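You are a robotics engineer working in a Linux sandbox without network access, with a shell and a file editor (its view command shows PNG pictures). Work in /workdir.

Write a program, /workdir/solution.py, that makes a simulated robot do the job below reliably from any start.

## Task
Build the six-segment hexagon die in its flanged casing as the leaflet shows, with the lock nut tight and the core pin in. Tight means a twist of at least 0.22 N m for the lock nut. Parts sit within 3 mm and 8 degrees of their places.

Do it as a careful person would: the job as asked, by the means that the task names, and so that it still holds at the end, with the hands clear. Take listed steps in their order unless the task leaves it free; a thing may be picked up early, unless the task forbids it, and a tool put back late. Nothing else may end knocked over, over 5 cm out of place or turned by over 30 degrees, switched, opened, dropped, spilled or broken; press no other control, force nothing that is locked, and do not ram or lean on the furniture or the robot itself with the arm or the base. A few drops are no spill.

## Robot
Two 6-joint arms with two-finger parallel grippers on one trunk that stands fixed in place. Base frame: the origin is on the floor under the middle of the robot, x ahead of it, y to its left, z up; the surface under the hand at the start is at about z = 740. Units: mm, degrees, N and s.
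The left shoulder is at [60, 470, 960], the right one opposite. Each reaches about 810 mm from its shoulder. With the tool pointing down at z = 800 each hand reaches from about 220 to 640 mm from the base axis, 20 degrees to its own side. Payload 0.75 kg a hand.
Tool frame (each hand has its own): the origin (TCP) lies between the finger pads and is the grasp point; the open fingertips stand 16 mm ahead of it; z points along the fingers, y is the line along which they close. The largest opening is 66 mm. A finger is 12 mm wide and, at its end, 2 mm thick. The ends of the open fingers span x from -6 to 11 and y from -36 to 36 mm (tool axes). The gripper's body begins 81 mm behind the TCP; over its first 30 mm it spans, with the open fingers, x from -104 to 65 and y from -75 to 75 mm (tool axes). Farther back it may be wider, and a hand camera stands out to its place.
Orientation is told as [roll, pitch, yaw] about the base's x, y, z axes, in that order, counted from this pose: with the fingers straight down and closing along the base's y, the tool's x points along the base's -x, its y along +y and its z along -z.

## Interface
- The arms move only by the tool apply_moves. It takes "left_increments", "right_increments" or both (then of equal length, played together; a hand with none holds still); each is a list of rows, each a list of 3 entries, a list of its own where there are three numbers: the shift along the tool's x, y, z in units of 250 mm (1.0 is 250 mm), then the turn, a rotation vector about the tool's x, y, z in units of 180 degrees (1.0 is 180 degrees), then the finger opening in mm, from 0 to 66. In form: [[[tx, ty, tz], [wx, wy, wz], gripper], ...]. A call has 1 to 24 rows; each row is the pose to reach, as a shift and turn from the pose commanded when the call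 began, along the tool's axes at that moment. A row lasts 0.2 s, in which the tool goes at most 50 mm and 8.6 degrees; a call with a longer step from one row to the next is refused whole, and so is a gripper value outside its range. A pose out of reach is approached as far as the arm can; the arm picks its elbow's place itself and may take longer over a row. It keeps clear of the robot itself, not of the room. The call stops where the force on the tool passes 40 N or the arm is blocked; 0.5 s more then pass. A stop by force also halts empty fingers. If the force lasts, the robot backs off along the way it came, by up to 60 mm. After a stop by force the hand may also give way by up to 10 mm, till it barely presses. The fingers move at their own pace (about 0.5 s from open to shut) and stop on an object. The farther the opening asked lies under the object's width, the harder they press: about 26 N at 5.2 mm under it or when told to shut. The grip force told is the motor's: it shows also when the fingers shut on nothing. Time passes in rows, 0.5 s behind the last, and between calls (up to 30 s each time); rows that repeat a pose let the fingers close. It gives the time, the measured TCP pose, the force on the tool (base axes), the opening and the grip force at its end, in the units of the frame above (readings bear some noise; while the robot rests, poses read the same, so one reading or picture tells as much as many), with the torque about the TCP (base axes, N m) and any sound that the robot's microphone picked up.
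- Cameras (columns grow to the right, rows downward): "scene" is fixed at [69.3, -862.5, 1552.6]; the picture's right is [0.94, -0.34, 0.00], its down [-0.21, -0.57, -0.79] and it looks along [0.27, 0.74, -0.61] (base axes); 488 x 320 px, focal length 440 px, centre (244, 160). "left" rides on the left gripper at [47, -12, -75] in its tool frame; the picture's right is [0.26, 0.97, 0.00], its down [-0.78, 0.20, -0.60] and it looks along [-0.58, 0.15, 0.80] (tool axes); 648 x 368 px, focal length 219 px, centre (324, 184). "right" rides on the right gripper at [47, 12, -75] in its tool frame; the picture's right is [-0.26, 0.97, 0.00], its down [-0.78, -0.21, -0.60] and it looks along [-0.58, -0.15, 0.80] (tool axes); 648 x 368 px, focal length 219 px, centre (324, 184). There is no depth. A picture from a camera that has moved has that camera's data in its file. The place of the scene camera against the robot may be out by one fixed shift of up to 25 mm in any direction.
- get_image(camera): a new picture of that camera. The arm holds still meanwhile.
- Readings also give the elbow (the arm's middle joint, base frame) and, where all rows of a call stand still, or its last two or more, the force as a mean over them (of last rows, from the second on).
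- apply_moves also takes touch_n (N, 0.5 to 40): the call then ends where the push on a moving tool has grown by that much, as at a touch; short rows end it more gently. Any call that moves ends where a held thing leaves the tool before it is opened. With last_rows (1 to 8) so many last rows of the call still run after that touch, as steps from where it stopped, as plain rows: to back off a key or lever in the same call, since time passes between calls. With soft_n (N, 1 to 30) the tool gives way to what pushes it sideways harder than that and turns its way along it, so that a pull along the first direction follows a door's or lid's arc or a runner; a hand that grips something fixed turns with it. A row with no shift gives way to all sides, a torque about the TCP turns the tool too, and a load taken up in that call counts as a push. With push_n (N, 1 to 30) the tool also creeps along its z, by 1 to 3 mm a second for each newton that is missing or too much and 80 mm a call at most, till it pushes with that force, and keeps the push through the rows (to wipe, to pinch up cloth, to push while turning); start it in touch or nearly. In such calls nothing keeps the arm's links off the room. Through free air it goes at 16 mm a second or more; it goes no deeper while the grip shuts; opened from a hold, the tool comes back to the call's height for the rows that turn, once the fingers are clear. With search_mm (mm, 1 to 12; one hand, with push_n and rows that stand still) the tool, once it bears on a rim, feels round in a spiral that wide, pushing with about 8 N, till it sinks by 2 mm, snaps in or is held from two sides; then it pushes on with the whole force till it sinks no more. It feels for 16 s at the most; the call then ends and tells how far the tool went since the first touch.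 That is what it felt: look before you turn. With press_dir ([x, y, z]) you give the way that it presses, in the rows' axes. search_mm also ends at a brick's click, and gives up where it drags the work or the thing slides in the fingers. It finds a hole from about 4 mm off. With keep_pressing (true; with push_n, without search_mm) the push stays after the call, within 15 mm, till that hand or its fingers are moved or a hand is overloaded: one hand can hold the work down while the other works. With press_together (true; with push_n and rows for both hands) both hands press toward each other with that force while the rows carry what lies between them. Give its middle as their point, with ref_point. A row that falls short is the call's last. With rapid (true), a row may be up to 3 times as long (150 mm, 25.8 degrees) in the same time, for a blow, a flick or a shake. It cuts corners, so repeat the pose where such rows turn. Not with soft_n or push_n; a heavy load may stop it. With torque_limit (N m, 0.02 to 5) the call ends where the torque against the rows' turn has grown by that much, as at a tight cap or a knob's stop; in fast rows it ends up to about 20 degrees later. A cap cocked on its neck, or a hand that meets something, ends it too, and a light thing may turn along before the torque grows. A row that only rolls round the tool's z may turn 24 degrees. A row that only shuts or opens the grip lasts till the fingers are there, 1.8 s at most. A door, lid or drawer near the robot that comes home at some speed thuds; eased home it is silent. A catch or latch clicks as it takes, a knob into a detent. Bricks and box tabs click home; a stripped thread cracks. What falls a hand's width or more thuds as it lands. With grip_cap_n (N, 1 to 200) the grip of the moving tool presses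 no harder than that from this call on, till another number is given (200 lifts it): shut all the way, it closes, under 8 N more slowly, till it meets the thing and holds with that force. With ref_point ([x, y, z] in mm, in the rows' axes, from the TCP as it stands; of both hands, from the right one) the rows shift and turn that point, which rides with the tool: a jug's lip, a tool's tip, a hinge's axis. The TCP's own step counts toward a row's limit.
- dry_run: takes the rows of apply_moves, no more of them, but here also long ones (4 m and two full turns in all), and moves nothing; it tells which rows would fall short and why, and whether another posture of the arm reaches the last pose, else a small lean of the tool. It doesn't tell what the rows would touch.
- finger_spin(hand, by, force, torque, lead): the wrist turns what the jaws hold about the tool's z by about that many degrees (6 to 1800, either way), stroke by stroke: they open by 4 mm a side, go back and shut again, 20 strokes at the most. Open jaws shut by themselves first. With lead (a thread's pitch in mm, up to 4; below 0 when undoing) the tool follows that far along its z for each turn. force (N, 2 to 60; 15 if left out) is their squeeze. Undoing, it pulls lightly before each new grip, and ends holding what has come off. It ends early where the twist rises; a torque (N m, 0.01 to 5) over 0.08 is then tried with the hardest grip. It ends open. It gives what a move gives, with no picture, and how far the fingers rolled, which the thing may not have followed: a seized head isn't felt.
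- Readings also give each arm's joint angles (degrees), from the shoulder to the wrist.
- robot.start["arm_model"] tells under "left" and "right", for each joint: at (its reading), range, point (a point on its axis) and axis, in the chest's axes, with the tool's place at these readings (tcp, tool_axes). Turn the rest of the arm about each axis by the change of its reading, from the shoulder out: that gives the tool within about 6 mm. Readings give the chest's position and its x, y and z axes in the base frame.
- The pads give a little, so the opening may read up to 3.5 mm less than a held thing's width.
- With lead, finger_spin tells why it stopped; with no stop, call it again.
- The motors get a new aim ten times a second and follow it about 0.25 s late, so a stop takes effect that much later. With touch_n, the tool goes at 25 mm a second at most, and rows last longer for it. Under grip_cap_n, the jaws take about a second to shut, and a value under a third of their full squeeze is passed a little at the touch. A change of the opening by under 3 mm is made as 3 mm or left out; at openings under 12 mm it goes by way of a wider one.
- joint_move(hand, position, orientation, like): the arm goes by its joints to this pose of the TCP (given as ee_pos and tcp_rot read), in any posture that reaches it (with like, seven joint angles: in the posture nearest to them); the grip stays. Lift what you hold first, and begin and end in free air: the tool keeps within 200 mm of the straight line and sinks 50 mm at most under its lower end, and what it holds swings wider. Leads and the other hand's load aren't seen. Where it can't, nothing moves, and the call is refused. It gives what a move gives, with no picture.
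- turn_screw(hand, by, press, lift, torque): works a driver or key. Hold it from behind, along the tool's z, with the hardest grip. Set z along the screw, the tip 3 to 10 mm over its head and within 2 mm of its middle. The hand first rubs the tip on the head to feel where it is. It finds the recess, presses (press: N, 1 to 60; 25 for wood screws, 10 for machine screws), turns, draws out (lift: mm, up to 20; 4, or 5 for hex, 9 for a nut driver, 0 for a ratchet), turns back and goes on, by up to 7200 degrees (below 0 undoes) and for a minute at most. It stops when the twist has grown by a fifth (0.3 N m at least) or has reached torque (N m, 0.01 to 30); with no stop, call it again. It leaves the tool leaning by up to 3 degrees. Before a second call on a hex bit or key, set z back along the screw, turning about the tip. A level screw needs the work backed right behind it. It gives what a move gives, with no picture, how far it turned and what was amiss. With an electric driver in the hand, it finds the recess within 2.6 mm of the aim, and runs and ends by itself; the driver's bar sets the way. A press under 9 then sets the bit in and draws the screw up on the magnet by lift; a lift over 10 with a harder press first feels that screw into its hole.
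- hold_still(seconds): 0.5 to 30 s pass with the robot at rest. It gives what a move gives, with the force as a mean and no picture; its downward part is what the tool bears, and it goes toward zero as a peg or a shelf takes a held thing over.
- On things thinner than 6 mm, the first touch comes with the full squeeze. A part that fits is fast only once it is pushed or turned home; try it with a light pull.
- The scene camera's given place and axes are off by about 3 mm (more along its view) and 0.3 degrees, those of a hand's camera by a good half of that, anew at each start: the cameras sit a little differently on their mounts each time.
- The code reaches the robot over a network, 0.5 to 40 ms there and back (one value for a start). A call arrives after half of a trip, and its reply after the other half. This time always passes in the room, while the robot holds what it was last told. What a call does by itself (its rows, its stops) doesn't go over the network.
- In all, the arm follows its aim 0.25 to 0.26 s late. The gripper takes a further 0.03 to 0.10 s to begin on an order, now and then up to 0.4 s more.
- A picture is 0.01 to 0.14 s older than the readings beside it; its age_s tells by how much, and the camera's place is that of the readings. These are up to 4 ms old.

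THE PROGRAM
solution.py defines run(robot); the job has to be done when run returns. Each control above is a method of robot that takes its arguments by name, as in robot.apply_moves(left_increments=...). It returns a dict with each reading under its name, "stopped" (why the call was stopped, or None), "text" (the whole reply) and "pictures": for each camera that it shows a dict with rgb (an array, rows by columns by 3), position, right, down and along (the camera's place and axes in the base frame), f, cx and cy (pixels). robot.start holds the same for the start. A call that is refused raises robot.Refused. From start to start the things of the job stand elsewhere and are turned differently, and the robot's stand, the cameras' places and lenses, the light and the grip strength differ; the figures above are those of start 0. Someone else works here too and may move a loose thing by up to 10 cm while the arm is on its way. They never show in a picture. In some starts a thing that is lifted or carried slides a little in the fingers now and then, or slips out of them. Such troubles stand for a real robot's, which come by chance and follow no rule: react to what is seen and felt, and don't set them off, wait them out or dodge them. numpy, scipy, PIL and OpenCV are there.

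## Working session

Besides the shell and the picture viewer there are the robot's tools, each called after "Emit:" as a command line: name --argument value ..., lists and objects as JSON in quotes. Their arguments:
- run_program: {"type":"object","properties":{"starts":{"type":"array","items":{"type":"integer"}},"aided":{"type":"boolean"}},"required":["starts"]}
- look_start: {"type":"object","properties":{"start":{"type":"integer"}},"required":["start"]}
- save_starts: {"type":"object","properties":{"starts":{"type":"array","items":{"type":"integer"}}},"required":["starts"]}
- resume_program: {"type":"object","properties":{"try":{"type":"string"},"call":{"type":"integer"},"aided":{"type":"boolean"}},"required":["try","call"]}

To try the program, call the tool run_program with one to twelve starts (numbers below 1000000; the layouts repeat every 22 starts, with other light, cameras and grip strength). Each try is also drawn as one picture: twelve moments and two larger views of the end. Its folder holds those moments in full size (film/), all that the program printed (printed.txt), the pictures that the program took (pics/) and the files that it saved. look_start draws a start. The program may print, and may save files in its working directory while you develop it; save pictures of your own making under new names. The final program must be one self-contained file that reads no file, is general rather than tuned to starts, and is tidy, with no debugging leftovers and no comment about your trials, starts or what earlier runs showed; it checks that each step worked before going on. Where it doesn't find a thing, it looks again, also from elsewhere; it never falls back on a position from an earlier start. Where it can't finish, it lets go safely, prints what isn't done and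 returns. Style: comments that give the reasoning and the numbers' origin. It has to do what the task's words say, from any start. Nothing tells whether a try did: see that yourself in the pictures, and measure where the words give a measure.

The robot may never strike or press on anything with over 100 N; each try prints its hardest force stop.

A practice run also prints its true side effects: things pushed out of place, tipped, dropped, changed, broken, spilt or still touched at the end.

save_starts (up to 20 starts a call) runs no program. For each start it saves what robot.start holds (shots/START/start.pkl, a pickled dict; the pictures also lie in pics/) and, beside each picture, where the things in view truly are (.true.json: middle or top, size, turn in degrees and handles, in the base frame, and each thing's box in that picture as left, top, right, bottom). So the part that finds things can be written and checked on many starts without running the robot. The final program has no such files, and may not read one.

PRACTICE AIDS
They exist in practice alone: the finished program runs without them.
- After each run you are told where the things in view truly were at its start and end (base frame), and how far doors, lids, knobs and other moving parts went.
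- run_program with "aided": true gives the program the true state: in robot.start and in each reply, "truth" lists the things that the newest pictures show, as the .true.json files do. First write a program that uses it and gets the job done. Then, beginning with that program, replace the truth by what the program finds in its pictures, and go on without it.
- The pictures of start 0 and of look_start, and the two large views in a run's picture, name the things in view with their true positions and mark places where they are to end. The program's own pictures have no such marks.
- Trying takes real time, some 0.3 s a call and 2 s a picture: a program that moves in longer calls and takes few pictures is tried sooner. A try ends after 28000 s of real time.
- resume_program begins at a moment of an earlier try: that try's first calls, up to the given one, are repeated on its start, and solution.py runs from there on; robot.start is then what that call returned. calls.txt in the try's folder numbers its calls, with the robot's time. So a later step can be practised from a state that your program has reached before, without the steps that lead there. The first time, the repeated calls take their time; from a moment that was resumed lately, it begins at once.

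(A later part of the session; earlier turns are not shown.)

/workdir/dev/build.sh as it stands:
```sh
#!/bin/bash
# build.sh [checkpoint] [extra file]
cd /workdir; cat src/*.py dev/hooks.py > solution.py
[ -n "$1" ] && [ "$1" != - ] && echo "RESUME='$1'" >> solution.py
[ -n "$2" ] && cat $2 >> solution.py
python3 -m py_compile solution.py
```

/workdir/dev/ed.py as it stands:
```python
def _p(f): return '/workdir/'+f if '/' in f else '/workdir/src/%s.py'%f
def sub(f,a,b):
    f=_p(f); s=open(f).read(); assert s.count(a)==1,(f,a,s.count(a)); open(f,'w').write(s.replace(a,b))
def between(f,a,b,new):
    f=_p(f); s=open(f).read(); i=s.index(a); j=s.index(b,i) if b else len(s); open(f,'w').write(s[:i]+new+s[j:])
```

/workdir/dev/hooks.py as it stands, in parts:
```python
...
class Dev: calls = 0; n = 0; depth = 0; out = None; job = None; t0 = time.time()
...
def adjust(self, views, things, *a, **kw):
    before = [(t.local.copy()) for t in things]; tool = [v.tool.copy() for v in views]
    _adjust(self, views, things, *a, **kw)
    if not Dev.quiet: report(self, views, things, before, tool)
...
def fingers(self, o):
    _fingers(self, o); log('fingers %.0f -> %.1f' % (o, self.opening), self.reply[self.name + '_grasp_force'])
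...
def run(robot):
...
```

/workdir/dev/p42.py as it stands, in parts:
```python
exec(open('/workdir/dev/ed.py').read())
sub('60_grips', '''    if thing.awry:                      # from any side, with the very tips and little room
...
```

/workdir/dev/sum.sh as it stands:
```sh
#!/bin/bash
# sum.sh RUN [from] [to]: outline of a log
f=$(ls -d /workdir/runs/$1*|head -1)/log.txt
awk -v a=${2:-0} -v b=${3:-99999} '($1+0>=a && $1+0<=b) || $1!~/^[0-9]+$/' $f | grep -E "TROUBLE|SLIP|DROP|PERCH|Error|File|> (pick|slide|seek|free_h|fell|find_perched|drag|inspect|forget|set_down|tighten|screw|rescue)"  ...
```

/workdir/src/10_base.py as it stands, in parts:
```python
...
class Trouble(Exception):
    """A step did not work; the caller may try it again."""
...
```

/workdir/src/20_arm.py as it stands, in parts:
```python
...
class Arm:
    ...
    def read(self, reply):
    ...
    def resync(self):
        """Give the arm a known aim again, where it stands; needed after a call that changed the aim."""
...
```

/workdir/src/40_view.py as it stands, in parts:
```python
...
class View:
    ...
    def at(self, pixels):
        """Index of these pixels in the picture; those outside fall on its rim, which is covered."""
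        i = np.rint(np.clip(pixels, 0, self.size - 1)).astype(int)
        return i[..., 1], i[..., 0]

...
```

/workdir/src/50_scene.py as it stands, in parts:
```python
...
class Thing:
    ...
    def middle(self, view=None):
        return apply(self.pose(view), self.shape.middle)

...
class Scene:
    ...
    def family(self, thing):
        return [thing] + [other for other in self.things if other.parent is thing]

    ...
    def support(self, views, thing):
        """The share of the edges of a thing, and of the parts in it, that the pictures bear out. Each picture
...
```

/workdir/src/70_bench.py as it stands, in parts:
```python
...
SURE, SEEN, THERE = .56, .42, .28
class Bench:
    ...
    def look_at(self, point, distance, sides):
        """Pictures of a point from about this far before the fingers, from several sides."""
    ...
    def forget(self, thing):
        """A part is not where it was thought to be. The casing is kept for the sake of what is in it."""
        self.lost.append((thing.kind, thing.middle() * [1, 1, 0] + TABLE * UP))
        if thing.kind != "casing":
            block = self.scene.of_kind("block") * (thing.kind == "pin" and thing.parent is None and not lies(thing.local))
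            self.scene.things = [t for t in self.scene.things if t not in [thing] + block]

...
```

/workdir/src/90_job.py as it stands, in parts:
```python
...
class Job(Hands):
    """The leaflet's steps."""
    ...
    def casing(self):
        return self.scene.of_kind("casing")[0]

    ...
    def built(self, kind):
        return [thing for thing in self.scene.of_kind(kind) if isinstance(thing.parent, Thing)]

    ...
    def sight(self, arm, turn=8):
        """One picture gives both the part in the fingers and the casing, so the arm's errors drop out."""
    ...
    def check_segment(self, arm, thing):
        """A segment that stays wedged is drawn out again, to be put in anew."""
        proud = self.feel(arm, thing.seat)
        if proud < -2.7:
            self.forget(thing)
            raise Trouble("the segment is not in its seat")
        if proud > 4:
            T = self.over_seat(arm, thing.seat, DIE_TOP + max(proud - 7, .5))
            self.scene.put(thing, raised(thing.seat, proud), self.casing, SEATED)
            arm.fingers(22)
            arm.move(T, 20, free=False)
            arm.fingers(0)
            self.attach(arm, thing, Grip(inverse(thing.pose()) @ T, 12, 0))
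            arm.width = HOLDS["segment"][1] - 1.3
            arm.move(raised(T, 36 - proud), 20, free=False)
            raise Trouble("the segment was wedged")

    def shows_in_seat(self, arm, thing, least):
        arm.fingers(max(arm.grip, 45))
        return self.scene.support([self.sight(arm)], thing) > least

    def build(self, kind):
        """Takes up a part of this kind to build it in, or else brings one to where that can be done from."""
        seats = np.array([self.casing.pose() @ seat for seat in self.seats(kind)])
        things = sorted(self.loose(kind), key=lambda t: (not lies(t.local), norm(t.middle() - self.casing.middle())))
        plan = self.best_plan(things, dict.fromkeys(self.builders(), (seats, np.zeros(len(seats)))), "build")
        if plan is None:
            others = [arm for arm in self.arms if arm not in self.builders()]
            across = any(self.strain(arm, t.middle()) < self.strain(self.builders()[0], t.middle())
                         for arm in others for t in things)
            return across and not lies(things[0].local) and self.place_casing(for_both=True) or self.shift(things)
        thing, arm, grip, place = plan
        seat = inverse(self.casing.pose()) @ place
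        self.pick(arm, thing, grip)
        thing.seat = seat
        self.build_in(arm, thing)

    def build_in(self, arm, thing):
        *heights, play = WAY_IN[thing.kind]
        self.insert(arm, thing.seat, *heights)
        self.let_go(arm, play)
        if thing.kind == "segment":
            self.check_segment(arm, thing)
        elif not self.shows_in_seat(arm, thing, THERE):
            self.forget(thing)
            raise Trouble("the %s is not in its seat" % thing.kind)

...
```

```bash
cd /workdir && export OMP_NUM_THREADS=1; cat > /tmp/e4.py <<'E'
exec(open('dev/ed.py').read())
sub('90_job','''            raise Trouble("the segment was wedged")

    def shows_in_seat(self, arm, thing, least):
        arm.fingers(max(arm.grip, 45))
        return self.scene.support([self.sight(arm)], thing) > least
''','''            raise Trouble("the segment was wedged")
        self.count_segments(arm)

    def count_segments(self, arm):
        """A segment that has toppled in the pocket feels as high as a seated one, and one may knock another
        out, so all are looked at. Seated, one shows some 0.7 of its edges, else 0.2. Glare may hide them
        in one picture, so a doubt is settled from other sides."""
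        if not self.shows_in_seat(arm, self.built("segment"), SEEN):
            views = self.look_at(self.casing.middle(), 70, (0, 60, -60))
            self.scene.adjust(views, self.scene.family(self.casing))
            gone = [thing for thing in self.built("segment") if views and self.scene.support(views, thing) < SEEN]
            self.shaken = [thing for thing in self.shaken if thing not in gone]
            for thing in gone:
                self.forget(thing)
            if gone:
                raise Trouble("a segment does not show in its seat")

    def shows_in_seat(self, arm, things, least):
        arm.fingers(max(arm.grip, 45))
        views = [self.sight(arm)]
        return all(self.scene.support(views, thing) > least for thing in things)
''')
sub('90_job','self.shows_in_seat(arm, thing, THERE)','self.shows_in_seat(arm, [thing], THERE)')
E
python3 /tmp/e4.py; grep -n "shows_in_seat" src/*.py dev/hooks.py | cut -c1-150; sed -n 108,126p dev/hooks.py | cut -c1-250; sed -n '/^def run(robot)/,$p' dev/hooks.py | cut -c1-330; sed -n 75,182p src/55_search.py
```

```text
src/90_job.py:354:        if not self.shows_in_seat(arm, self.built("segment"), SEEN):
src/90_job.py:364:    def shows_in_seat(self, arm, things, least):
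src/90_job.py:391:        elif not self.shows_in_seat(arm, [thing], THERE):
dev/hooks.py:92:for n in 'place_casing slide_die shift build insert let_go screw feel tighten grip_nut free_hand seek fell_on drag shows_in_seat'.spli
                 things=[(t.kind, t.local, t.index, t.parent is not None, t.seat, t.perched) for t in job.scene.things], rest={k: v for k, v in job.__dict__.items() if k not in ('arms', 'scene', 'busy', 'robot', 'get_bearings', 'shaken')})
    pickle.dump(state, open('cp%d.pkl' % Dev.calls, 'wb')); log('CHECKPOINT', Dev.calls, 'slack', *['%.2f' % x for a in job.arms for x in a.slack])
    job.robot = r
    for a in job.arms: a.robot = r
def restore(robot, path):
    st = pickle.load(open(os.path.join('/workdir', path), 'rb')); job = Job.__new__(Job); job.__dict__.update(st['rest']); job.robot = robot; job.arms = []
    for d in st['arms']:
        a = Arm.__new__(Arm); a.__dict__.update(d); a.robot = robot; a.held = None; job.arms.append(a)
    job.scene = Scene(job.arms); job.scene.cov = st['cov']; job.busy = {a for a in job.arms if a.name in st['busy']}
    job.shaken = []; job.__dict__.setdefault('lost', []); job.__dict__.setdefault('surveys', 0); job.__dict__.setdefault('misses', []); job.__dict__.setdefault('idle', [.07]); job.__dict__.setdefault('twist', 0); job.__dict__.setdefault('mirages', []
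    for k, l, i, p, *seat in st['things']:
        t = Thing(k, l, p); t.index = i; job.scene.things.append(t)
        if p and not seat:
            R = about(2, round(heading(l[:3, 0]) / 60) * 60); seat = [pose(SEATS[k] * UP + R[:, 0] * SEGMENT_SEAT * (k == 'segment'), R)]
        t.seat = seat[0] if seat else None; t.perched = bool(seat[1:] and seat[1])
    for t in job.scene.things: t.parent = job.casing if t.parent else None
    Dev.n = st['n']; Dev.calls = st['calls']
    return job
_build = Job.build
def run(robot):
    Dev.out = open('log.txt', 'w'); robot = Spy(robot)
    try:
        if RESUME and robot.start['clock'] > 1: job = restore(robot, min(RESUME.split(','), key=lambda p: abs(max(a['reply']['clock'] for a in pickle.load(open('/workdir/' + p, 'rb'))['arms']) - robot.start['clock']))); job.get_bearings = lambda: None
        else: job = Job(robot)
        Dev.job = job
        (EXTRA or Job.run)(job)
    except Exception as e:
        log(traceback.format_exc()); print('EXC', repr(e))
    print('calls', Dev.calls, 'real %.0f cpu %.0f' % (time.time() - Dev.t0, time.process_time()), {k[:5]: (Dev.cnt[k], int(v)) for k, v in Dev.wait.items()})
RESUME = None; EXTRA = None
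    spots = grid(low, high, 2.5 * fine)
    step = min(12, 220 / shape.radius) if lies(rest) else 20 if shape.radius < 20 else 10
    yaws = np.arange(0, 360 if lies(rest) else max(shape.period, 1), step * fine)
    poses = [standing(0, 0, yaw) @ rest for yaw in yaws]
    # Only where the views show some edges is it worth trying the shape.
    middles = spots + apply(poses[0], shape.middle)[2] * UP
    busy, seen = np.zeros((2,) + spots.shape[:2])
    for view in views:
        near = view.sees(middles)
        busy += near * view.busy()[view.spot(middles)]
        seen += near
    worth = maximum_filter(busy > .5 * seen, 13 if 25 < shape.radius < 45 else 3)
    scores = np.zeros((len(poses),) + worth.shape, np.float32)
    for i in range(0, worth.shape[0], 20):
        for j in range(0, worth.shape[1], 20):
            a, b = np.nonzero(worth[i:i + 20, j:j + 20])
            if len(a):
                scores[:, a + i, b + j] = match(views, shape, poses, spots[a + i, b + j], above)
    best = scores.max(0)
    peaks = np.argwhere((best == maximum_filter(best, 9)) & (best > .08))
    peaks = sorted(peaks.tolist(), key=lambda p: -best[p[0], p[1]])[:keep]
    return [refine(views, shape, pose(spots[i, j]) @ poses[scores[:, i, j].argmax()], above) for i, j in peaks]


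def refine(views, shape, T, above):
    """The best match (score, pose) between the steps of a sweep."""
    shifts = grid((-2.4, -2.4), (2.4, 2.4), .8).reshape(-1, 3)
    yaws = np.arange(-3, 4) * (4 if shape.radius < 30 or not lies(T) else 1.5) if shape.period or lies(T) else [0]
    poses = [spun(T, apply(T, shape.middle), yaw) for yaw in yaws]
    scores = match(views, shape, poses, shifts, above)
    k, i = np.unravel_index(scores.argmax(), scores.shape)
    return scores[k, i], pose(shifts[i]) @ poses[k]


def perches(views, shape, known):
    """The best matching poses of a part that may rest in any attitude on the `known` things.
    Each attitude is lowered onto their relief at each spot; the best are then varied in ever finer steps."""
    corners = np.concatenate([thing.corners() for thing in known])
    low, high = corners.min(0), corners.max(0)
    cells = grid(low - 2 * shape.radius - 2, high + 2 * shape.radius + 2, 1) + TABLE * UP
    relief = np.full(cells.shape[:2], TABLE)
    for thing in known:
        heights = thing.shape.relief(apply(inverse(thing.pose()), cells))
        relief = np.maximum(relief, (heights > 0) * (heights + thing.pose()[2, 3]))
    relief = minimum_filter(relief, 3)
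    spots = grid(low - .85 * shape.radius, high + .85 * shape.radius, 2.5).reshape(-1, 3)
    skin = shape.skin[::len(shape.skin) // 80 + 1] - shape.middle
    rng, finds = np.random.default_rng(0), []

    def best(R, middles):
        T = pose(R=R) @ pose(-shape.middle)
        scores = match(views, shape, [T], middles, -np.inf)[0]
        return scores.max(), pose(middles[scores.argmax()]) @ T

    for R in Rotation.random(1500, random_state=rng).as_matrix():
        points = skin @ R.T
        under = np.rint(spots[:, None] + points - cells[0, 0]).astype(int)
        finds.append(best(R, spots + np.outer((relief[under[..., 0], under[..., 1]] - points[:, 2]).max(1), UP)))
    cube = np.mgrid[-2:3, -2:3, -2:3].reshape(3, -1).T
    for keep, step in ((60, 1.2), (24, .7), (10, .4)):
        finds = [max((best(rot(turn) @ T[:3, :3], apply(T, shape.middle) + step * cube)
                      for turn in rng.normal(size=(30, 3)) * step * 100 / shape.radius), key=lambda find: find[0])
                 for _, T in sorted(finds, key=lambda find: -find[0])[:keep]]
    return [T for _, T in finds]


def find_mat(views):
    """The green mat's outline, and the pose of the leaflet's lower edge (x points behind it):
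    a line with green before it and none behind."""
    spots = grid((180, -440), (800, 560), 4) + TABLE * UP
    green, seen = np.zeros((2,) + spots.shape[:2])
    for view in views:
        near = view.sees(spots, 600)
        green += near * view.mat()[view.spot(spots)]
        seen += near
    green = (green / np.maximum(seen, 1)).astype(np.float32)
    _, labels, stats, _ = cv2.connectedComponentsWithStats((green > .5).astype(np.uint8))
    if len(stats) < 2:
        raise Trouble("the mat is not in sight")
    mat = outline_of(spots[labels == 1 + stats[1:, cv2.CC_STAT_AREA].argmax()])
    along = np.arange(-LEAFLET_WIDTH / 2, LEAFLET_WIDTH / 2, 6)
    middles, best = grid((590, -200), (750, 330), 4).reshape(-1, 3), (-np.inf, None)
    for yaw in range(-20, 21):
        score = 0
        for ahead, weight in ((-6, 1), (6, -1), (20, -1)):
            line = middles[:, None] + np.c_[0 * along + ahead, along, 0 * along] @ about(2, yaw).T
            cells = ((line - spots[0, 0])[..., 1::-1] / 4).astype(np.float32)
            score = score + weight * cv2.remap(green, cells, None, cv2.INTER_LINEAR).mean(1)
        best = max(best, (score.max(), standing(*middles[score.argmax(), :2], yaw)), key=lambda b: b[0])
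    return mat, best[1]


def leaflet_gap(leaflet, points):
    """How far these points stay clear of the leaflet, which leans back by 35 degrees."""
    x, y, z = apply(inverse(leaflet), points).T
    return np.maximum(z * np.sin(35 * RAD) - x * np.cos(35 * RAD), np.abs(y) - LEAFLET_WIDTH / 2 - 10)


def brassiness(views, shape, T, depth=11, yellow=.4):
    """The share of a shape's body, to this depth below its top, where the logarithm of red over blue
    passes `yellow`. It is about 1 on brass in the light, 0.3 on the wooden bench and 0 on steel."""
    top = shape.hull[shape.hull[:, 2] == shape.height].mean(0)
    points = apply(T, top - np.arange(1, depth + 1, 2)[:, None] * UP + level(polygon(4, 2), 0)[:, None])
    votes = [np.zeros(1)]
    for view in views:
        colours = np.log(view.rgb[view.spot(points)][view.sees(points, 400)] + 8.0)
        votes.append((colours[:, 0] - colours[:, 2] > yellow) & (colours[:, 0] > colours[:, 1]))
    return np.concatenate(votes).mean()
```

```bash
cd /workdir && sed -i 's/drag shows_in_seat/drag count_segments shows_in_seat/' dev/hooks.py && cat > dev/x151.py <<'E'
def EXTRA(job):
    for a in job.arms: a.read(job.robot.start); a.resync()
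    _step = Job.step
    def step(self, t):
        if len(self.built('segment')) >= 2 or Dev.calls > 330: raise RuntimeError('enough')
        return _step(self, t)
    Job.step = step
    try: job.count_segments(job.arms[1])
    except Trouble as e: print(e)
    job.run()
E
dev/build.sh runs/041_start151/cp133.pkl dev/x151.py
```

```text
(no output)
```

Emit:
resume_program --try "runs/040_start151" --call 146

```text
start 151: the program ran to its end; ended at 801 s after 238 calls; force stops 0; side effects: none; picture: runs/042_start151/film.png
truly, at the start (base frame, mm): flanged casing middle [414.0, -105.0, 757.0], turned -73.0 degrees; hex ejector middle [520.0, -121.0, 759.0], turned 88.0 degrees; carbide segment middle [307.0, 158.0, 754.0], turned 118.0 degrees; carbide segment middle [560.0, 69.0, 754.0], turned 105.0 degrees; carbide segment middle [489.0, 86.0, 754.0], turned -91.0 degrees; carbide segment middle [528.0, -65.0, 754.0], turned -32.0 degrees; carbide segment middle [491.0, -7.0, 754.0], turned -161.0 degrees; carbide segment middle [627.0, -189.0, 754.0], turned 10.0 degrees; clamp ring middle [523.0, 215.0, 748.0], turned 147.0 degrees; core pin middle [522.0, -236.0, 779.0], turned -97.0 degrees; lock nut middle [401.0, -215.0, 755.0], turned 113.0 degrees; blue piercing punch middle [560.0, 371.0, 779.0], turned -90.0 degrees; yellow hexagon punch middle [560.0, 415.0, 778.0], turned -90.0 degrees; keeper disc middle [440.0, 425.0, 748.0], turned -75.0 degrees; punch stand middle [560.0, 415.0, 752.0], turned -90.0 degrees; thumb nut middle [335.0, 450.0, 748.0], turned -90.0 degrees
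truly, at the end (base frame, mm): flanged casing middle [435.0, -110.0, 757.0], turned -72.0 degrees; hex ejector middle [435.0, -111.0, 767.0], turned 108.0 degrees; carbide segment middle [307.0, 158.0, 754.0], turned 118.0 degrees; carbide segment middle [560.0, 69.0, 754.0], turned 105.0 degrees; carbide segment middle [489.0, 86.0, 754.0], turned -91.0 degrees; carbide segment middle [424.0, -106.0, 778.0], turned 163.0 degrees; carbide segment middle [491.0, -7.0, 754.0], turned -161.0 degrees; carbide segment middle [627.0, -189.0, 754.0], turned 10.0 degrees; clamp ring middle [523.0, 215.0, 748.0], turned 147.0 degrees; core pin middle [522.0, -236.0, 779.0], turned -97.0 degrees; lock nut middle [401.0, -215.0, 755.0], turned 113.0 degrees; pin block middle [525.0, -215.0, 753.0], turned -97.0 degrees; thumb nut middle [335.0, 450.0, 748.0], turned -90.0 degrees; keeper disc middle [440.0, 425.0, 748.0], turned -75.0 degrees; cassette base middle [465.0, 580.0, 769.0], turned -90.0 degrees; leaflet middle [810.0, -24.0, 873.0], turned -82.0 degrees
a segment does not show in its seat
Trouble: the segment is not where it was
Trouble: the segment is not where it was
Trouble: the segment is not where it was
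EXC RuntimeError('enough')
calls 371 real 1015 cpu 206 {'joint': (2, 1), 'apply': (168, 481), 'get_i': (68, 60)}
```

```bash
cd /workdir && dev/sum.sh 042_start151 | grep -v inspect | cut -c1-220 | head -120; ls runs/042_start151 | head -60
```

```text
148 > forget segment@[404 -101 776]
148 TROUBLE a segment does not show in its seat
148 > seek segment [404 -101 740]
165 > fell_on segment [404 -101 740] (-inf,40)
165 > find_perched segment casing@[417 -104 757] ([413 -91 762] y108,[404 -101 762] y168,[408 -113 7
179 PERCH segment on casing 0.70 [-11 4 21] tilt 54 None None
179 > slide right casing@[417 -104 757] ( 0 w 50) [470 -120 740] y108
194 > pick right segment@[406 -99 778] ( 50 w 12)
199 > forget segment@[407 -100 778]
199 TROUBLE the segment is not where it was
199 > seek segment [407 -100 740]
208 > fell_on segment [407 -100 740] (-inf,40)
208 > find_perched segment casing@[467 -119 757] ([463 -106 762] y109,[455 -116 762] y169,[459 -128 
221 PERCH segment on casing 0.64 [-11 3 20] tilt 131 None None
221 > slide right casing@[467 -119 757] ( 0 w 50) [370 -100 740] y109
237 > pick right segment@[457 -114 777] ( 40 w 12)
242 > forget segment@[456 -113 777]
242 TROUBLE the segment is not where it was
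242 > seek segment [456 -113 740]
260 > fell_on segment [456 -113 740] (-inf,40)
260 > find_perched segment casing@[370 -101 757] ([366 -88 762] y107,[357 -98 762] y167,[361 -110 76
273 PERCH segment on casing 0.65 [-11 4 20] tilt 126 None None
273 > slide right casing@[370 -101 757] ( 0 w 50) [440 -110 740] y107
289 > pick right segment@[359 -96 780] ( 40 w 12)
294 > forget segment@[357 -96 780]
294 TROUBLE the segment is not where it was
294 > seek segment [357 -96 740]
357 > fell_on segment [357 -96 740] (-inf,40)
357 > find_perched segment casing@[438 -109 757] ([434 -96 762] y108,[425 -106 762] y168,[429 -118 7
371 PERCH segment on casing 0.64 [-11 4 20] tilt 126 None None
 File "solution.py", line 2484, in run
 File "solution.py", line 2499, in EXTRA
 File "solution.py", line 2313, in run
 File "solution.py", line 2494, in step
 if len(self.built('segment')) >= 2 or Dev.calls > 330: raise RuntimeError('enough')
RuntimeError: enough
calls.txt
cp148.pkl
cp179.pkl
cp194.pkl
cp199.pkl
cp221.pkl
cp237.pkl
cp242.pkl
cp273.pkl
cp289.pkl
cp294.pkl
film
film.png
log.txt
perch179.pkl
perch221.pkl
perch273.pkl
perch371.pkl
pics
printed.txt
solution.py
v034.pkl
v035.pkl
v036.pkl
v037.pkl
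v038.pkl
v039.pkl
v040.pkl
v041.pkl
v042.pkl
v043.pkl
v048.pkl
v049.pkl
v050.pkl
v051.pkl
v052.pkl
v053.pkl
v054.pkl
v059.pkl
v060.pkl
v061.pkl
v062.pkl
v063.pkl
v064.pkl
v065.pkl
v066.pkl
v067.pkl
v068.pkl
v073.pkl
v074.pkl
v075.pkl
v076.pkl
v077.pkl
v078.pkl
v079.pkl
v080.pkl
v081.pkl
v082.pkl
v083.pkl
v084.pkl
```

```bash
cd /workdir && cat src/90_job.py
```

```text
# ---------------------------------------------------------------------------- the job

THREAD_START, NUT_HOME, PITCH = 32.0, 26.0, 2.0     # the nut's foot where the thread takes and when tight
# Where each part is put in the casing (height of its foot), in the leaflet's order.
SEATS = {"ejector": HOLE_FLOOR, "segment": POCKET_FLOOR, "ring": BOSS_TOP, "nut": THREAD_START, "pin": HOLE_FLOOR}
LANE = 53.0                         # the flange's radius and 7 mm
DIE_TOP = 50.0                      # of the seated segments and the ring
TWIST, LEAST_TWIST = .29, .24       # N m: aimed at, and accepted; the task asks for 0.22
# Limits that end a hopeless job. Each of the eleven parts may take several steps to bring within reach.
MOST_STEPS, MOST_TROUBLES, MOST_IN_A_ROW = 90, 30, 5
# A part's way in, as heights in the casing: where its foot is clear of all, the rim it has to pass, and
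# the floor for the fingertips. Then how far outward of its seat it comes down, how far it is swayed
# if it catches, and by how much the fingers open.
WAY_IN = {
    "ejector": (BOSS_TOP - 8, POCKET_FLOOR, BOSS_TOP + 1.5, 0, 3, 8),
    "segment": (DIE_TOP, BOSS_TOP, DIE_TOP + .3, 7, 2, 5),
    "ring": (DIE_TOP, DIE_TOP, BOSS_TOP + 1.5, 0, 3, 12),
    "nut": (DIE_TOP, DIE_TOP, 0, 0, 0, 12),
    "pin": (56, 46, 56, 0, 0, 12),
}
# How to put down a part that can't be stood up yet, and the cost of that. A segment comes nearer to
# standing on its inner face; let go on a sharp edge, it falls onto a flank.
LAID = {"ejector": [(LYING["ejector"][0], 6)],
        "segment": [(LYING["segment"][0], 6), (laid("segment", 10.6, 90), 14)],
        "nut": [(laid("nut", 29, roll), 10) for roll in (0, 180)],
        "pin": [(laid("pin", height, roll, tilt), cost) for roll in (0, 180)
                for height, tilt, cost in ((4.9, 86.8, 6), (20, 60, 30))]}
NO_PROSPECT = 10.0                  # the further cost where it could not be stood up from there either


class Job(Hands):
    """The leaflet's steps."""

    def __init__(self, robot):
        super().__init__(robot)
        self.surveys = 0                # made in search of a part; each is from other viewpoints
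        self.shaken = []                # segments in the casing that a falling part may have knocked out
        self.twist = 0.0                # that the lock nut has been seen to bear
        self.idle = [.07]               # torque readings while it ran freely: the wrist's own friction

    @property
    def casing(self):
        return self.scene.of_kind("casing")[0]

    def loose(self, kind):
        return [thing for thing in self.scene.of_kind(kind) if thing.parent is None]

    def built(self, kind):
        return [thing for thing in self.scene.of_kind(kind) if isinstance(thing.parent, Thing)]

    def to_do(self):
        steps = [kind for kind in SEATS if len(self.built(kind)) < WANTED[kind]]
        if self.twist < LEAST_TWIST:
            steps.insert(len(steps) - ("pin" in steps), "tight nut")
        return steps

    def seats(self, kind, anywhere=False):
        """The poses in the casing that the next part of this kind may take."""
        if kind != "segment":
            return [pose(SEATS[kind] * UP, about(2, yaw)) for yaw in range(0, 360, SHAPES[kind].period or 20)]
        seats = [pose(SEATS[kind] * UP, about(2, yaw)) @ pose([SEGMENT_SEAT, 0, 0]) for yaw in range(0, 360, 60)]
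        taken = [any(norm((t.local - seat)[:2, 3]) < 6 for t in self.built(kind)) for seat in seats]
        # Next to one that is in, so that only the last goes between two others.
        return [seat for k, seat in enumerate(seats) if not taken[k] and (
            anywhere or not any(taken) or taken[k - 1] or taken[(k + 1) % 6])]

    def builders(self):
        """The arms that reach the casing well enough to build in it."""
        strains = [self.strain(arm, self.casing.middle(), 70) for arm in self.arms]
        return [arm for arm, strain in zip(self.arms, strains) if strain <= max(LIMIT, min(strains))]

    def best_plan(self, things, places, purpose):
        """The cheapest (thing, arm, grip, place), or None. Either end of a lying part may become
        its top, and any side of the standing pin its front."""
        plans = []
        for thing in things:
            T = thing.local
            if thing.kind == "pin":
                alike = [T @ pose(R=about(2, yaw)) for yaw in range(10, 180, 10) if thing.perched or not lies(T)]
            else:
                alike = [upended(thing)] * bool(T[2, 2] < .95 and thing.kind != "nut")
            for thing.local in [T] + alike:
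                plan = self.plan(thing, places, purpose)
                plans += [(plan[0], thing, thing.local, plan[1:])] if plan else []
            thing.local = T
        if plans:
            _, thing, T, plan = min(plans, key=lambda plan: plan[0])
            if T is not thing.local:
                self.scene.put(thing, T)
            return (thing, *plan)

    # -- making ready

    def good_spots(self, arm, thing, lying, allowed):
        """A few (spot, cost) to put a part. It should be well inside the mat, with room round it, where
        a builder can take it upright. Lying, it needs room for a leaning gripper, and reach from all sides."""
        spots, gaps = self.free_spots(thing, thing.shape.radius + 14)
        strain = np.min([self.strain(builder, spots) for builder in self.builders()], axis=0)
        own, way = self.strain(arm, spots), norm((spots - thing.middle())[:, :2], axis=1)
        cost = np.maximum(strain - COMFORT + 10, 0) / 12 + 8 * (strain > STRETCH - 14) + np.maximum(own - COMFORT, 0) / 40
        cost += np.maximum(25 - gaps, 0) / 15 + np.maximum(70 - inside(self.mat, spots), 0) / 30 + way / 300
        cost += lying * (np.maximum(own - 470, 0) / 40 + np.maximum(60 - gaps, 0) / 20)
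        usable, best = allowed(spots) & ((way > 25) | (thing.parent is arm)), []
        for spot, cost in sorted(zip(spots[usable], cost[usable]), key=lambda pair: pair[1]):
            if len(best) < 10 and all(norm(spot - other) > 20 for other, _ in best):
                best.append((spot, cost))
        return best

    def prospects(self, thing, frames):
        """What it will cost to stand up a part that lies in one of these frames, with its top end along x.
        It has to be pinched across, by a tool that leans towards that end as far as the table allows."""
        point = np.array([thing.shape.height / 2 - 8, 0, 9])
        tools = frames[:, None] @ np.array([pinch(point, 90, 45), pinch(point, -90, -35)])
        arms = self.builders() if thing.kind == "pin" else self.arms
        costs = np.min([np.maximum(self.ease(arm, tools), self.ease(arm, self.stand_off(tools))) for arm in arms], axis=0)
        for i, k in np.argwhere(costs < NO_PROSPECT):
            costs[i, k] += max(10 - self.clearance(tools[i, k], 25, thing), 0)
        return np.minimum(costs.min(1, initial=np.inf), NO_PROSPECT)

    def stations(self, arm, thing, allowed=lambda spots: True):
        """Poses to put a part down in, and their costs."""
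        places, costs, yaws = [], [], np.arange(0, 360, 20)
        for spot, cost in self.good_spots(arm, thing, False, allowed) if thing.kind != "pin" else []:
            places += [standing(*spot[:2], yaw) for yaw in yaws]
            costs += [cost] * len(yaws)
        if thing.kind in LAID and (lies(thing.pose()) or thing.awry or thing.parent or thing.kind == "pin"):
            for spot, cost in self.good_spots(arm, thing, True, allowed):
                frames = np.array([standing(*spot[:2], yaw) for yaw in yaws])
                ahead = self.prospects(thing, frames)
                ahead = (np.roll(ahead, -1) + 3 * ahead + np.roll(ahead, 1)) / 5      # it may roll a little
                if thing.kind not in ("pin", "nut"):        # either end may be the top
                    ahead = np.minimum(ahead, np.roll(ahead, len(yaws) // 2))
                for rest, extra in LAID[thing.kind]:
                    places += list(raised(frames @ rest, 3))
                    costs += list(cost + extra + ahead)
        return np.reshape(places, (-1, 4, 4)), np.array(costs)

    def carry(self, thing, allowed):
        """Takes a part to a better place or posture, if there is a way."""
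        plan = self.best_plan([thing], {arm: self.stations(arm, thing, allowed) for arm in self.arms}, "carry")
        if plan:
            _, arm, grip, place = plan
            self.pick(arm, thing, grip)
            self.set_down(arm, place)
        return bool(plan)

    def drag(self, thing, allowed):
        """Slides a lying part out of a corner to where there is room to turn it, if there is a way."""
        here = thing.middle() * [1, 1, 0] + TABLE * UP
        others = [t for t in self.scene.things if t.parent is None and t is not thing]
        rims = np.concatenate([apply(t.local, t.shape.points[::6]) for t in others])
        needed = np.minimum(norm((rims - here)[:, :2], axis=1) - 3, thing.shape.radius + 10)

        def open_way(spots):
            clear = (off_line(rims, here, spots[:, None]) > needed).all(1)
            new = (norm(spots[:, None] - np.reshape(thing.trail, (-1, 3)), axis=2) > 60).all(1)
            return allowed(spots) & (norm(spots - here, axis=1) < 130) & clear & new

        places = {}
        for arm in self.arms:
            spots = self.good_spots(arm, thing, True, open_way)
            poses = np.reshape([pose(spot - here) @ thing.local for spot, _ in spots], (-1, 4, 4))
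            places[arm] = poses, [cost for _, cost in spots]
        plan = self.plan(thing, places, "slide")
        if plan:
            self.slide(plan[1], thing, *plan[2:])
            thing.trail.append(here)
        return bool(plan)

    def shift(self, things, allowed=lambda spots: True, casing_too=True):
        """Moves the first of these parts that can be moved. If none can, a neighbour makes room;
        the casing does so last, and only with `casing_too`."""
        def distance(points):
            return norm((points - things[0].middle())[..., :2], axis=-1)

        def aside(spots):
            return allowed(spots) & (distance(spots) > 120)

        near = [t for t in self.scene.things if t.kind in SEATS and t.parent is None and t not in things
                and distance(t.middle()) < 110]
        for thing in things + sorted(near, key=lambda t: distance(t.middle()) + 100 * (t.kind == "pin")):
            where = allowed if thing in things else aside
            if self.carry(thing, where) or lies(thing.local) and not thing.awry and self.drag(thing, where):
                return True
        if casing_too and distance(self.casing.middle()) < 110 and any(self.place_casing(at_least=d) for d in (50, 25)):
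            return True
        self.forget(things[0])          # it may rest otherwise than it seemed, so it is looked at afresh
        raise Trouble("no way to take hold of the " + things[0].kind)

    def place_casing(self, for_both=False, at_least=0):
        """Step 1: the casing has to stand where an upright hand reaches it. It is too heavy to lift, so it is
        slid there, once the parts in its way have been moved. If the way is free, it may later be slid to where
        both hands reach it, so that parts need not be passed across, or `at_least` so far aside, to make room.
        Tells if there was a way."""
        casing, here = self.casing, self.casing.local[:3, 3]
        spots = grid((290 - 30 * bool(at_least), -320), (560, 340), 10).reshape(-1, 3) + TABLE * UP
        strain = np.sort([self.strain(arm, spots, 70) for arm in self.arms], axis=0)[int(for_both)]
        way = norm(spots - here, axis=1)
        cost = way / 60 + np.maximum(strain - COMFORT + 15, 0) / 8
        cost += 100 * ((strain > LIMIT - 8) | (way < at_least) | (norm(spots[:, :2], axis=1) < 290))
        cost += (10 if at_least else 100) * (inside(self.mat, spots) < 50) + 100 * (inside(self.mat, spots) < 30)
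        in_way = {}
        for thing in self.scene.things:
            if thing.parent is None and thing is not casing:
                rim = apply(thing.local, thing.shape.points[::8])[:, None]
                depth = (np.minimum(LANE, off_line(rim, here, here) - 1) - off_line(rim, here, spots)).max(0)
                if at_least and thing.kind != "block":      # in such need, a part may be brushed in passing
                    cost += 3 * np.maximum(depth, 0)
                else:
                    in_way[thing] = depth > 0
                    cost += in_way[thing] * (100 if for_both or thing.kind in ("block", "pin") else 2)
                cost += np.maximum(LANE + 20 - off_line(rim, spots, spots).min(0), 0) / 20
        best = cost.argmin()
        blockers = [thing for thing in in_way if in_way[thing][best]]
        if cost[best] > 100:
            return False
        if blockers:
            room = LANE + blockers[0].shape.radius + 12
            return self.shift(blockers, lambda free: off_line(free, here, spots[best]) > room, casing_too=False)
        if self.built("nut"):
            self.slide_die(spots[best] - here)
            return True
        place = pose(spots[best] - here) @ casing.local
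        plan = self.plan(casing, dict.fromkeys(self.arms, (place[None], np.zeros(1))), "slide")
        if plan:
            self.slide(plan[1], casing, *plan[2:])
        return bool(plan)

    # -- building

    def tool_for(self, arm, seat, height, outward=0.0):
        """The tool's pose that holds the part over its seat, with its foot at this height in the casing."""
        T = self.casing.pose() @ seat @ pose([outward, 0, height - seat[2, 3]]) @ inverse(arm.held.local)
        if arm.held.shape.period == 0:      # a round part's own turn is of no account
            axis = self.casing.pose() @ pose(height * UP)
            T = axis @ pose(R=about(2, wrap(arm.yaw - heading(T[:3, 1])))) @ inverse(axis) @ T
        return T

    def sight(self, arm, turn=8):
        """One picture gives both the part in the fingers and the casing, so the arm's errors drop out."""
        view, casing = self.look(arm), self.casing
        if arm.held:
            self.fit_held(view, .06)
        for thing in self.scene.things:
            if thing.parent is casing:
                self.scene.put(thing, thing.seat, casing, SEATED + [0, 0, .8 * (thing.kind == "nut"), 0, 0, 0])
        if self.scene.track([view], casing, [.7, .7, 0, 0, 0, 1], turn) < THERE:
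            self.forget(casing)
            raise Trouble("the casing is not where it was")
        return view

    def sink(self, arm, T, sway=0.0):
        """Lowers the part to T. Where it lands on a rim, it is rubbed round lightly till it drops in.
        The soft arm skids outward as it presses, so the aim leads the tool by as much as it lagged before."""
        aim, turns = T, np.arange(1, 13) * 2 * np.pi / 10
        arm.move(T, 15, free=False)
        for radius in (.8, 1.4, 2, 2.6, 1.4):
            self.check_hold(arm)
            short, lag = -arm.miss(T)[2], arm.miss(aim)[:3]
< truncated lines 262-281 >
... 30)
            self.sight(arm)
            tip = apply(inverse(arm.held.local), FEELER[:2])[:, 2].min()
            end = max(seat[2, 3] + 1, floor - tip)
            if outward:
                arm.settle(self.tool_for(arm, seat, clear + 4, outward), 1.5)
                arm.move(self.tool_for(arm, seat, rim + 3, outward), 30, free=False)
                arm.move(self.tool_for(arm, seat, rim + 3, -.5), 15, free=False)
                arm.settle(self.tool_for(arm, seat, rim + 3, -.5), 1.6, 2, free=False)
            else:
                arm.settle(self.tool_for(arm, seat, rim + 3), .7, 4)
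            if self.sink(arm, self.tool_for(arm, seat, max(end, rim - 6)), sway) and (
                    end >= rim - 6 or self.sink(arm, self.tool_for(arm, seat, end), sway)):
                return
            arm.move(self.tool_for(arm, seat, rim + 3), 20, free=False)
            arm.move(self.tool_for(arm, seat, clear + 8, outward), 30, free=False)
        arm.held.seat = None
        raise Trouble("the %s does not go in" % arm.held.kind)

    def let_go(self, arm, play):
        self.release(arm, arm.held.seat, self.casing, play)
        arm.move(raised(arm.true_pose(), 22), 40, free=False)

    def over_seat(self, arm, seat, height):
        """The upright tool, as it would hold a segment in this seat, with the fingertips at this height."""
        T = self.casing.pose() @ seat
        point = apply(T, (height - POCKET_FLOOR) * UP)
        tools = [pinch(point, heading(T[:3, 0]) + flip, 0, FEELER[:2].mean(0)) for flip in (0, 180)]
        return min(tools, key=lambda T: abs(arm.readings(T)[0][5] - arm.q[5]) + 999 * (arm.joints_for(T) is None))

    def feel(self, arm, seat):
        """Presses on a segment's seat with the shut fingers, and tells how far what is in it stands proud.
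        A segment that is wedged drops home when it is rubbed."""
        def tool(height):
            return self.over_seat(arm, seat @ pose([1, 0, 0]), DIE_TOP + height)

        if norm(arm.miss(tool(20))[:3]) > 15:
            self.travel(arm, tool(25))
            self.sight(arm)
        arm.fingers(0)
        arm.move(tool(10), 40, free=False)
        arm.settle(tool(10), 1.5, 2)
        for _ in range(3):
            arm.move(tool(-5), 20, free=False)
            proud = -arm.miss(tool(0))[2]
            if proud < 1.8:
                break
            self.sink(arm, tool(0), 6)
        arm.move(tool(20), 40, free=False)
        return proud

    def check_segment(self, arm, thing):
        """A segment that stays wedged is drawn out again, to be put in anew."""
        proud = self.feel(arm, thing.seat)
        if proud < -2.7:
            self.forget(thing)
            raise Trouble("the segment is not in its seat")
        if proud > 4:
            T = self.over_seat(arm, thing.seat, DIE_TOP + max(proud - 7, .5))
            self.scene.put(thing, raised(thing.seat, proud), self.casing, SEATED)
            arm.fingers(22)
            arm.move(T, 20, free=False)
            arm.fingers(0)
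            self.attach(arm, thing, Grip(inverse(thing.pose()) @ T, 12, 0))
            arm.width = HOLDS["segment"][1] - 1.3
            arm.move(raised(T, 36 - proud), 20, free=False)
            raise Trouble("the segment was wedged")
        self.count_segments(arm)

    def count_segments(self, arm):
        """A segment that has toppled in the pocket feels as high as a seated one, and one may knock another
        out, so all are looked at. Seated, one shows some 0.7 of its edges, else 0.2. Glare may hide them
        in one picture, so a doubt is settled from other sides."""
        if not self.shows_in_seat(arm, self.built("segment"), SEEN):
            views = self.look_at(self.casing.middle(), 70, (0, 60, -60))
            self.scene.adjust(views, self.scene.family(self.casing))
            gone = [thing for thing in self.built("segment") if views and self.scene.support(views, thing) < SEEN]
            self.shaken = [thing for thing in self.shaken if thing not in gone]
            for thing in gone:
                self.forget(thing)
            if gone:
                raise Trouble("a segment does not show in its seat")

    def shows_in_seat(self, arm, things, least):
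        arm.fingers(max(arm.grip, 45))
        views = [self.sight(arm)]
        return all(self.scene.support(views, thing) > least for thing in things)

    def build(self, kind):
        """Takes up a part of this kind to build it in, or else brings one to where that can be done from."""
        seats = np.array([self.casing.pose() @ seat for seat in self.seats(kind)])
        things = sorted(self.loose(kind), key=lambda t: (not lies(t.local), norm(t.middle() - self.casing.middle())))
        plan = self.best_plan(things, dict.fromkeys(self.builders(), (seats, np.zeros(len(seats)))), "build")
        if plan is None:
            others = [arm for arm in self.arms if arm not in self.builders()]
            across = any(self.strain(arm, t.middle()) < self.strain(self.builders()[0], t.middle())
                         for arm in others for t in things)
            return across and not lies(things[0].local) and self.place_casing(for_both=True) or self.shift(things)
        thing, arm, grip, place = plan
        seat = inverse(self.casing.pose()) @ place
        self.pick(arm, thing, grip)
        thing.seat = seat
        self.build_in(arm, thing)

    def build_in(self, arm, thing):
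        *heights, play = WAY_IN[thing.kind]
        self.insert(arm, thing.seat, *heights)
        self.let_go(arm, play)
        if thing.kind == "segment":
            self.check_segment(arm, thing)
        elif not self.shows_in_seat(arm, [thing], THERE):
            self.forget(thing)
            raise Trouble("the %s is not in its seat" % thing.kind)

    def fell_on(self, kind, near, within):
        """Whether a lost part turns up on or against a thing near by. It may have dropped into its seat."""
        gaps = {t: norm((t.middle() - near)[:2]) - t.shape.radius for t in self.scene.things if t.parent is None}
        for base in sorted((t for t in gaps if within[0] <= gaps[t] < within[1]), key=gaps.get):
            seats = self.seats(kind, anywhere=True) if base.kind == "casing" and kind == self.to_do()[0] else []
            poses = [base.pose() @ seat for seat in seats[:1 if kind in ("nut", "pin") else 6]]
            thing = self.find_perched(kind, base, poses)
            for seat, T in zip(seats, poses) if thing else []:
                if norm(apply(T, thing.shape.middle) - thing.middle()) < 2.5 and abs(thing.local[2, 2]) > .99:
                    thing.seat, thing.perched = seat, False
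                    self.scene.put(thing, seat, base, SEATED)
                    if kind == "segment":
                        self.check_segment(self.builders()[0], thing)
                    break
            if thing:
                return True
        return False

    # -- the lock nut

    def grip_nut(self, arm, nut, roll):
        """Takes the nut on the wrist's axis, with the wrist at this angle."""
        def tool():
            T = self.casing.pose() @ pose((nut.seat[2, 3] + HOLDS["nut"][3] + PAD[2]) * UP, DOWN)
            return T @ pose(R=about(2, roll - arm.readings(T)[0][5]))

        arm.fingers(66)
        if norm(arm.miss(tool())[:3]) > 6:
            self.travel(arm, raised(tool(), 24))
            self.sight(arm)
            arm.settle(raised(tool(), 24), 1.5)
        arm.move(tool(), 60, free=False)
        arm.settle(tool(), .8, 4)
        arm.fingers(0)
        if abs(arm.opening + 1 - HOLDS["nut"][1]) > 3:
            raise Trouble("the fingers did not get round the nut")

    def leave_nut(self, arm, nut, turned):
        """Lets go without turning back. The casing has gone with the hand, and may have turned."""
        self.scene.put(self.casing, pose((arm.true_pose()[:3, 3] - nut.middle()) * [1, 1, 0]) @ self.casing.local)
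        arm.fingers(66)
        arm.resync()
        nut.seat = pose(np.clip(nut.seat[2, 3] - PITCH * turned / 360, NUT_HOME, THREAD_START) * UP)
        self.sight(arm, 40)

    def screw(self):
        """Runs the nut down stroke by stroke till the torque rises, then tightens it."""
        nut = self.built("nut")[0]
        arm = min(self.builders(), key=lambda arm: arm not in self.busy)
        for _ in range(9):              # three turns of thread make five strokes; the rest are to spare
            self.grip_nut(arm, nut, -114)
            torque = arm.roll(228, 12, push_n=6, torque_limit=.15)
            stiff = torque is None or torque > .25
            self.idle += [torque] * (not stiff)
            self.leave_nut(arm, nut, arm.q[5] + 114)
            if stiff and nut.local[2, 3] < NUT_HOME + 1.5:
                return self.tighten(arm, nut)
            if stiff:                   # a cocked nut is backed off, to take the thread anew
                self.grip_nut(arm, nut, 114)
                arm.roll(-228, 12, push_n=4)
                self.leave_nut(arm, nut, -228)
        raise Trouble("the nut does not go down")

    def tighten(self, arm, nut):
        """Only the table's friction holds the casing: 0.19 N m, and 0.011 more for each newton of push.
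        But the push also eats into the pads' hold; 0.3 of the grip's force leaves enough for the twist.
        No stop on torque is used here, since the wrist swings back after one and loosens the nut."""
        twists = []
        for _ in range(3):
            self.grip_nut(arm, nut, -60)
            push = float(np.clip(.3 * arm.reply[arm.name + "_grasp_force"], 6, 10))
            twists += [(arm.roll(by, 2, push_n=push) or 0) - np.median(self.idle) for by in (18, 8)]
            self.twist = np.mean(sorted(twists)[-2:])       # one reading is only good to 0.03
            self.leave_nut(arm, nut, 0)
            if self.twist > TWIST:
                break
        if self.twist < LEAST_TWIST:
            raise Trouble("the nut is not tight")

    def slide_die(self, shift):
        """With the nut on, the casing is slid by the nut. That may loosen it, so it is tightened anew."""
        nut, arm = self.built("nut")[0], self.builders()[0]
        self.grip_nut(arm, nut, 0)
        self.twist = 0.0
        try:
            self.haul(arm, shift + 2 * UP)
        finally:
            self.leave_nut(arm, nut, 0)
        self.tighten(arm, nut)

    # -- the whole

    def seek(self, kind, near=None):
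        """Looks for a part: first round where it was, then all over the bench from ever new viewpoints."""
        dropped = near is not None and kind != "casing"
        if near is not None and self.search(kind, self.look_at(near, 190, (0, 55, -55)), near[:2] - 140, near[:2] + 140):
            return
        if dropped and self.fell_on(kind, near, (-np.inf, 40)):
            return
        self.surveys += 1
        if not (self.search(kind, self.survey((0, 25, -15, 12)[self.surveys % 4]), *BENCH)
                or dropped and self.fell_on(kind, near, (40, 150))):
            raise Trouble("can't find the " + kind)

    def free_hand(self, arm):
        """Puts a part that is still held on the table, in any way that the present grip allows."""
        thing = arm.held
        arm.move(self.over(arm, arm.true_pose(), self.tops(thing.middle(), thing.middle(), 30)), 40, free=False)
        self.fit_held(self.look(arm))
        places, costs = self.stations(arm, thing)
        costs = costs + self.ease(arm, places @ inverse(thing.local))
        for k in np.argsort(costs)[:np.isfinite(costs).sum()]:
            if self.clearance(places[k] @ inverse(thing.local), min(round(arm.width) + 18, 66), thing) > 8:
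                return self.set_down(arm, places[k])
        raise Trouble("no place to put the %s down" % thing.kind)

    def check_hands(self):
        """After a trouble: notes a part that has left the fingers, and opens fingers that hold nothing."""
        for arm in self.arms:
            if arm.held and arm.opening < arm.width - 3:
                if norm((arm.held.middle() - self.casing.middle())[:2]) < 70 and not self.built("ring"):
                    self.shaken = self.built("segment")
                self.forget(arm.held)
                arm.held = None
            if arm.grip < 10 and not arm.held:
                arm.fingers(min(arm.opening + 16, 66))
                arm.resync()
        return next((arm for arm in self.arms if arm.held), None)

    def step(self, troubles):
        """Does what comes next. Each step starts from what is known then, so any may be tried again."""
        holder, step = self.check_hands(), self.to_do()[0]
        if holder and (holder.held.seat is None or troubles > 2 or self.lost and holder.held.kind == "nut"):
            self.free_hand(holder)
        elif self.lost:
            self.seek(*self.lost.pop())
        elif holder:
            self.build_in(holder, holder.held)
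        elif "casing" in self.missing():
            self.seek("casing")
        elif any(thing.awry for thing in self.scene.things):
            self.shift([thing for thing in self.scene.things if thing.awry])
        elif self.shaken:
            self.check_segment(self.builders()[0], self.shaken.pop())
        elif step == "tight nut":
            self.screw()
        elif not self.loose(step):
            self.seek(step)
        else:                           # once the building has begun, the casing is less readily moved
            reached = self.strain(self.builders()[0], self.casing.middle(), 70) < LIMIT + 10 * (step != "ejector")
            if reached or not self.place_casing():
                self.build(step)

    def leave(self):
        """Puts down what is still held, and lifts the hands clear."""
        def rise(arm):
            arm.move(self.over(arm, arm.true_pose(), TABLE + 180))

        for action in [self.free_hand] * 2 + [rise] * 2:
            for arm in list(self.busy):
                try:
                    if self.check_hands() is arm or action is rise:
                        action(arm)
                except (Trouble, ValueError) as trouble:
                    print("Trouble:", trouble)

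    def run(self):
        troubles = in_a_row = 0
        for _ in range(MOST_STEPS):
            if not self.to_do() or in_a_row > MOST_IN_A_ROW or troubles > MOST_TROUBLES:
                break
            try:
                if self.leaflet is None:
                    self.get_bearings()
                else:
                    self.step(in_a_row)
                in_a_row = 0
            except (Trouble, ValueError) as trouble:        # the latter: a fit that has broken down
                troubles, in_a_row = troubles + 1, in_a_row + 1
                print("Trouble:", trouble)
        self.leave()
        print("Not done: " + ", ".join(self.to_do()) if self.to_do() else
              "The die is built; the nut bore %.2f N m." % self.twist)


def run(robot):
    Job(robot).run()
```

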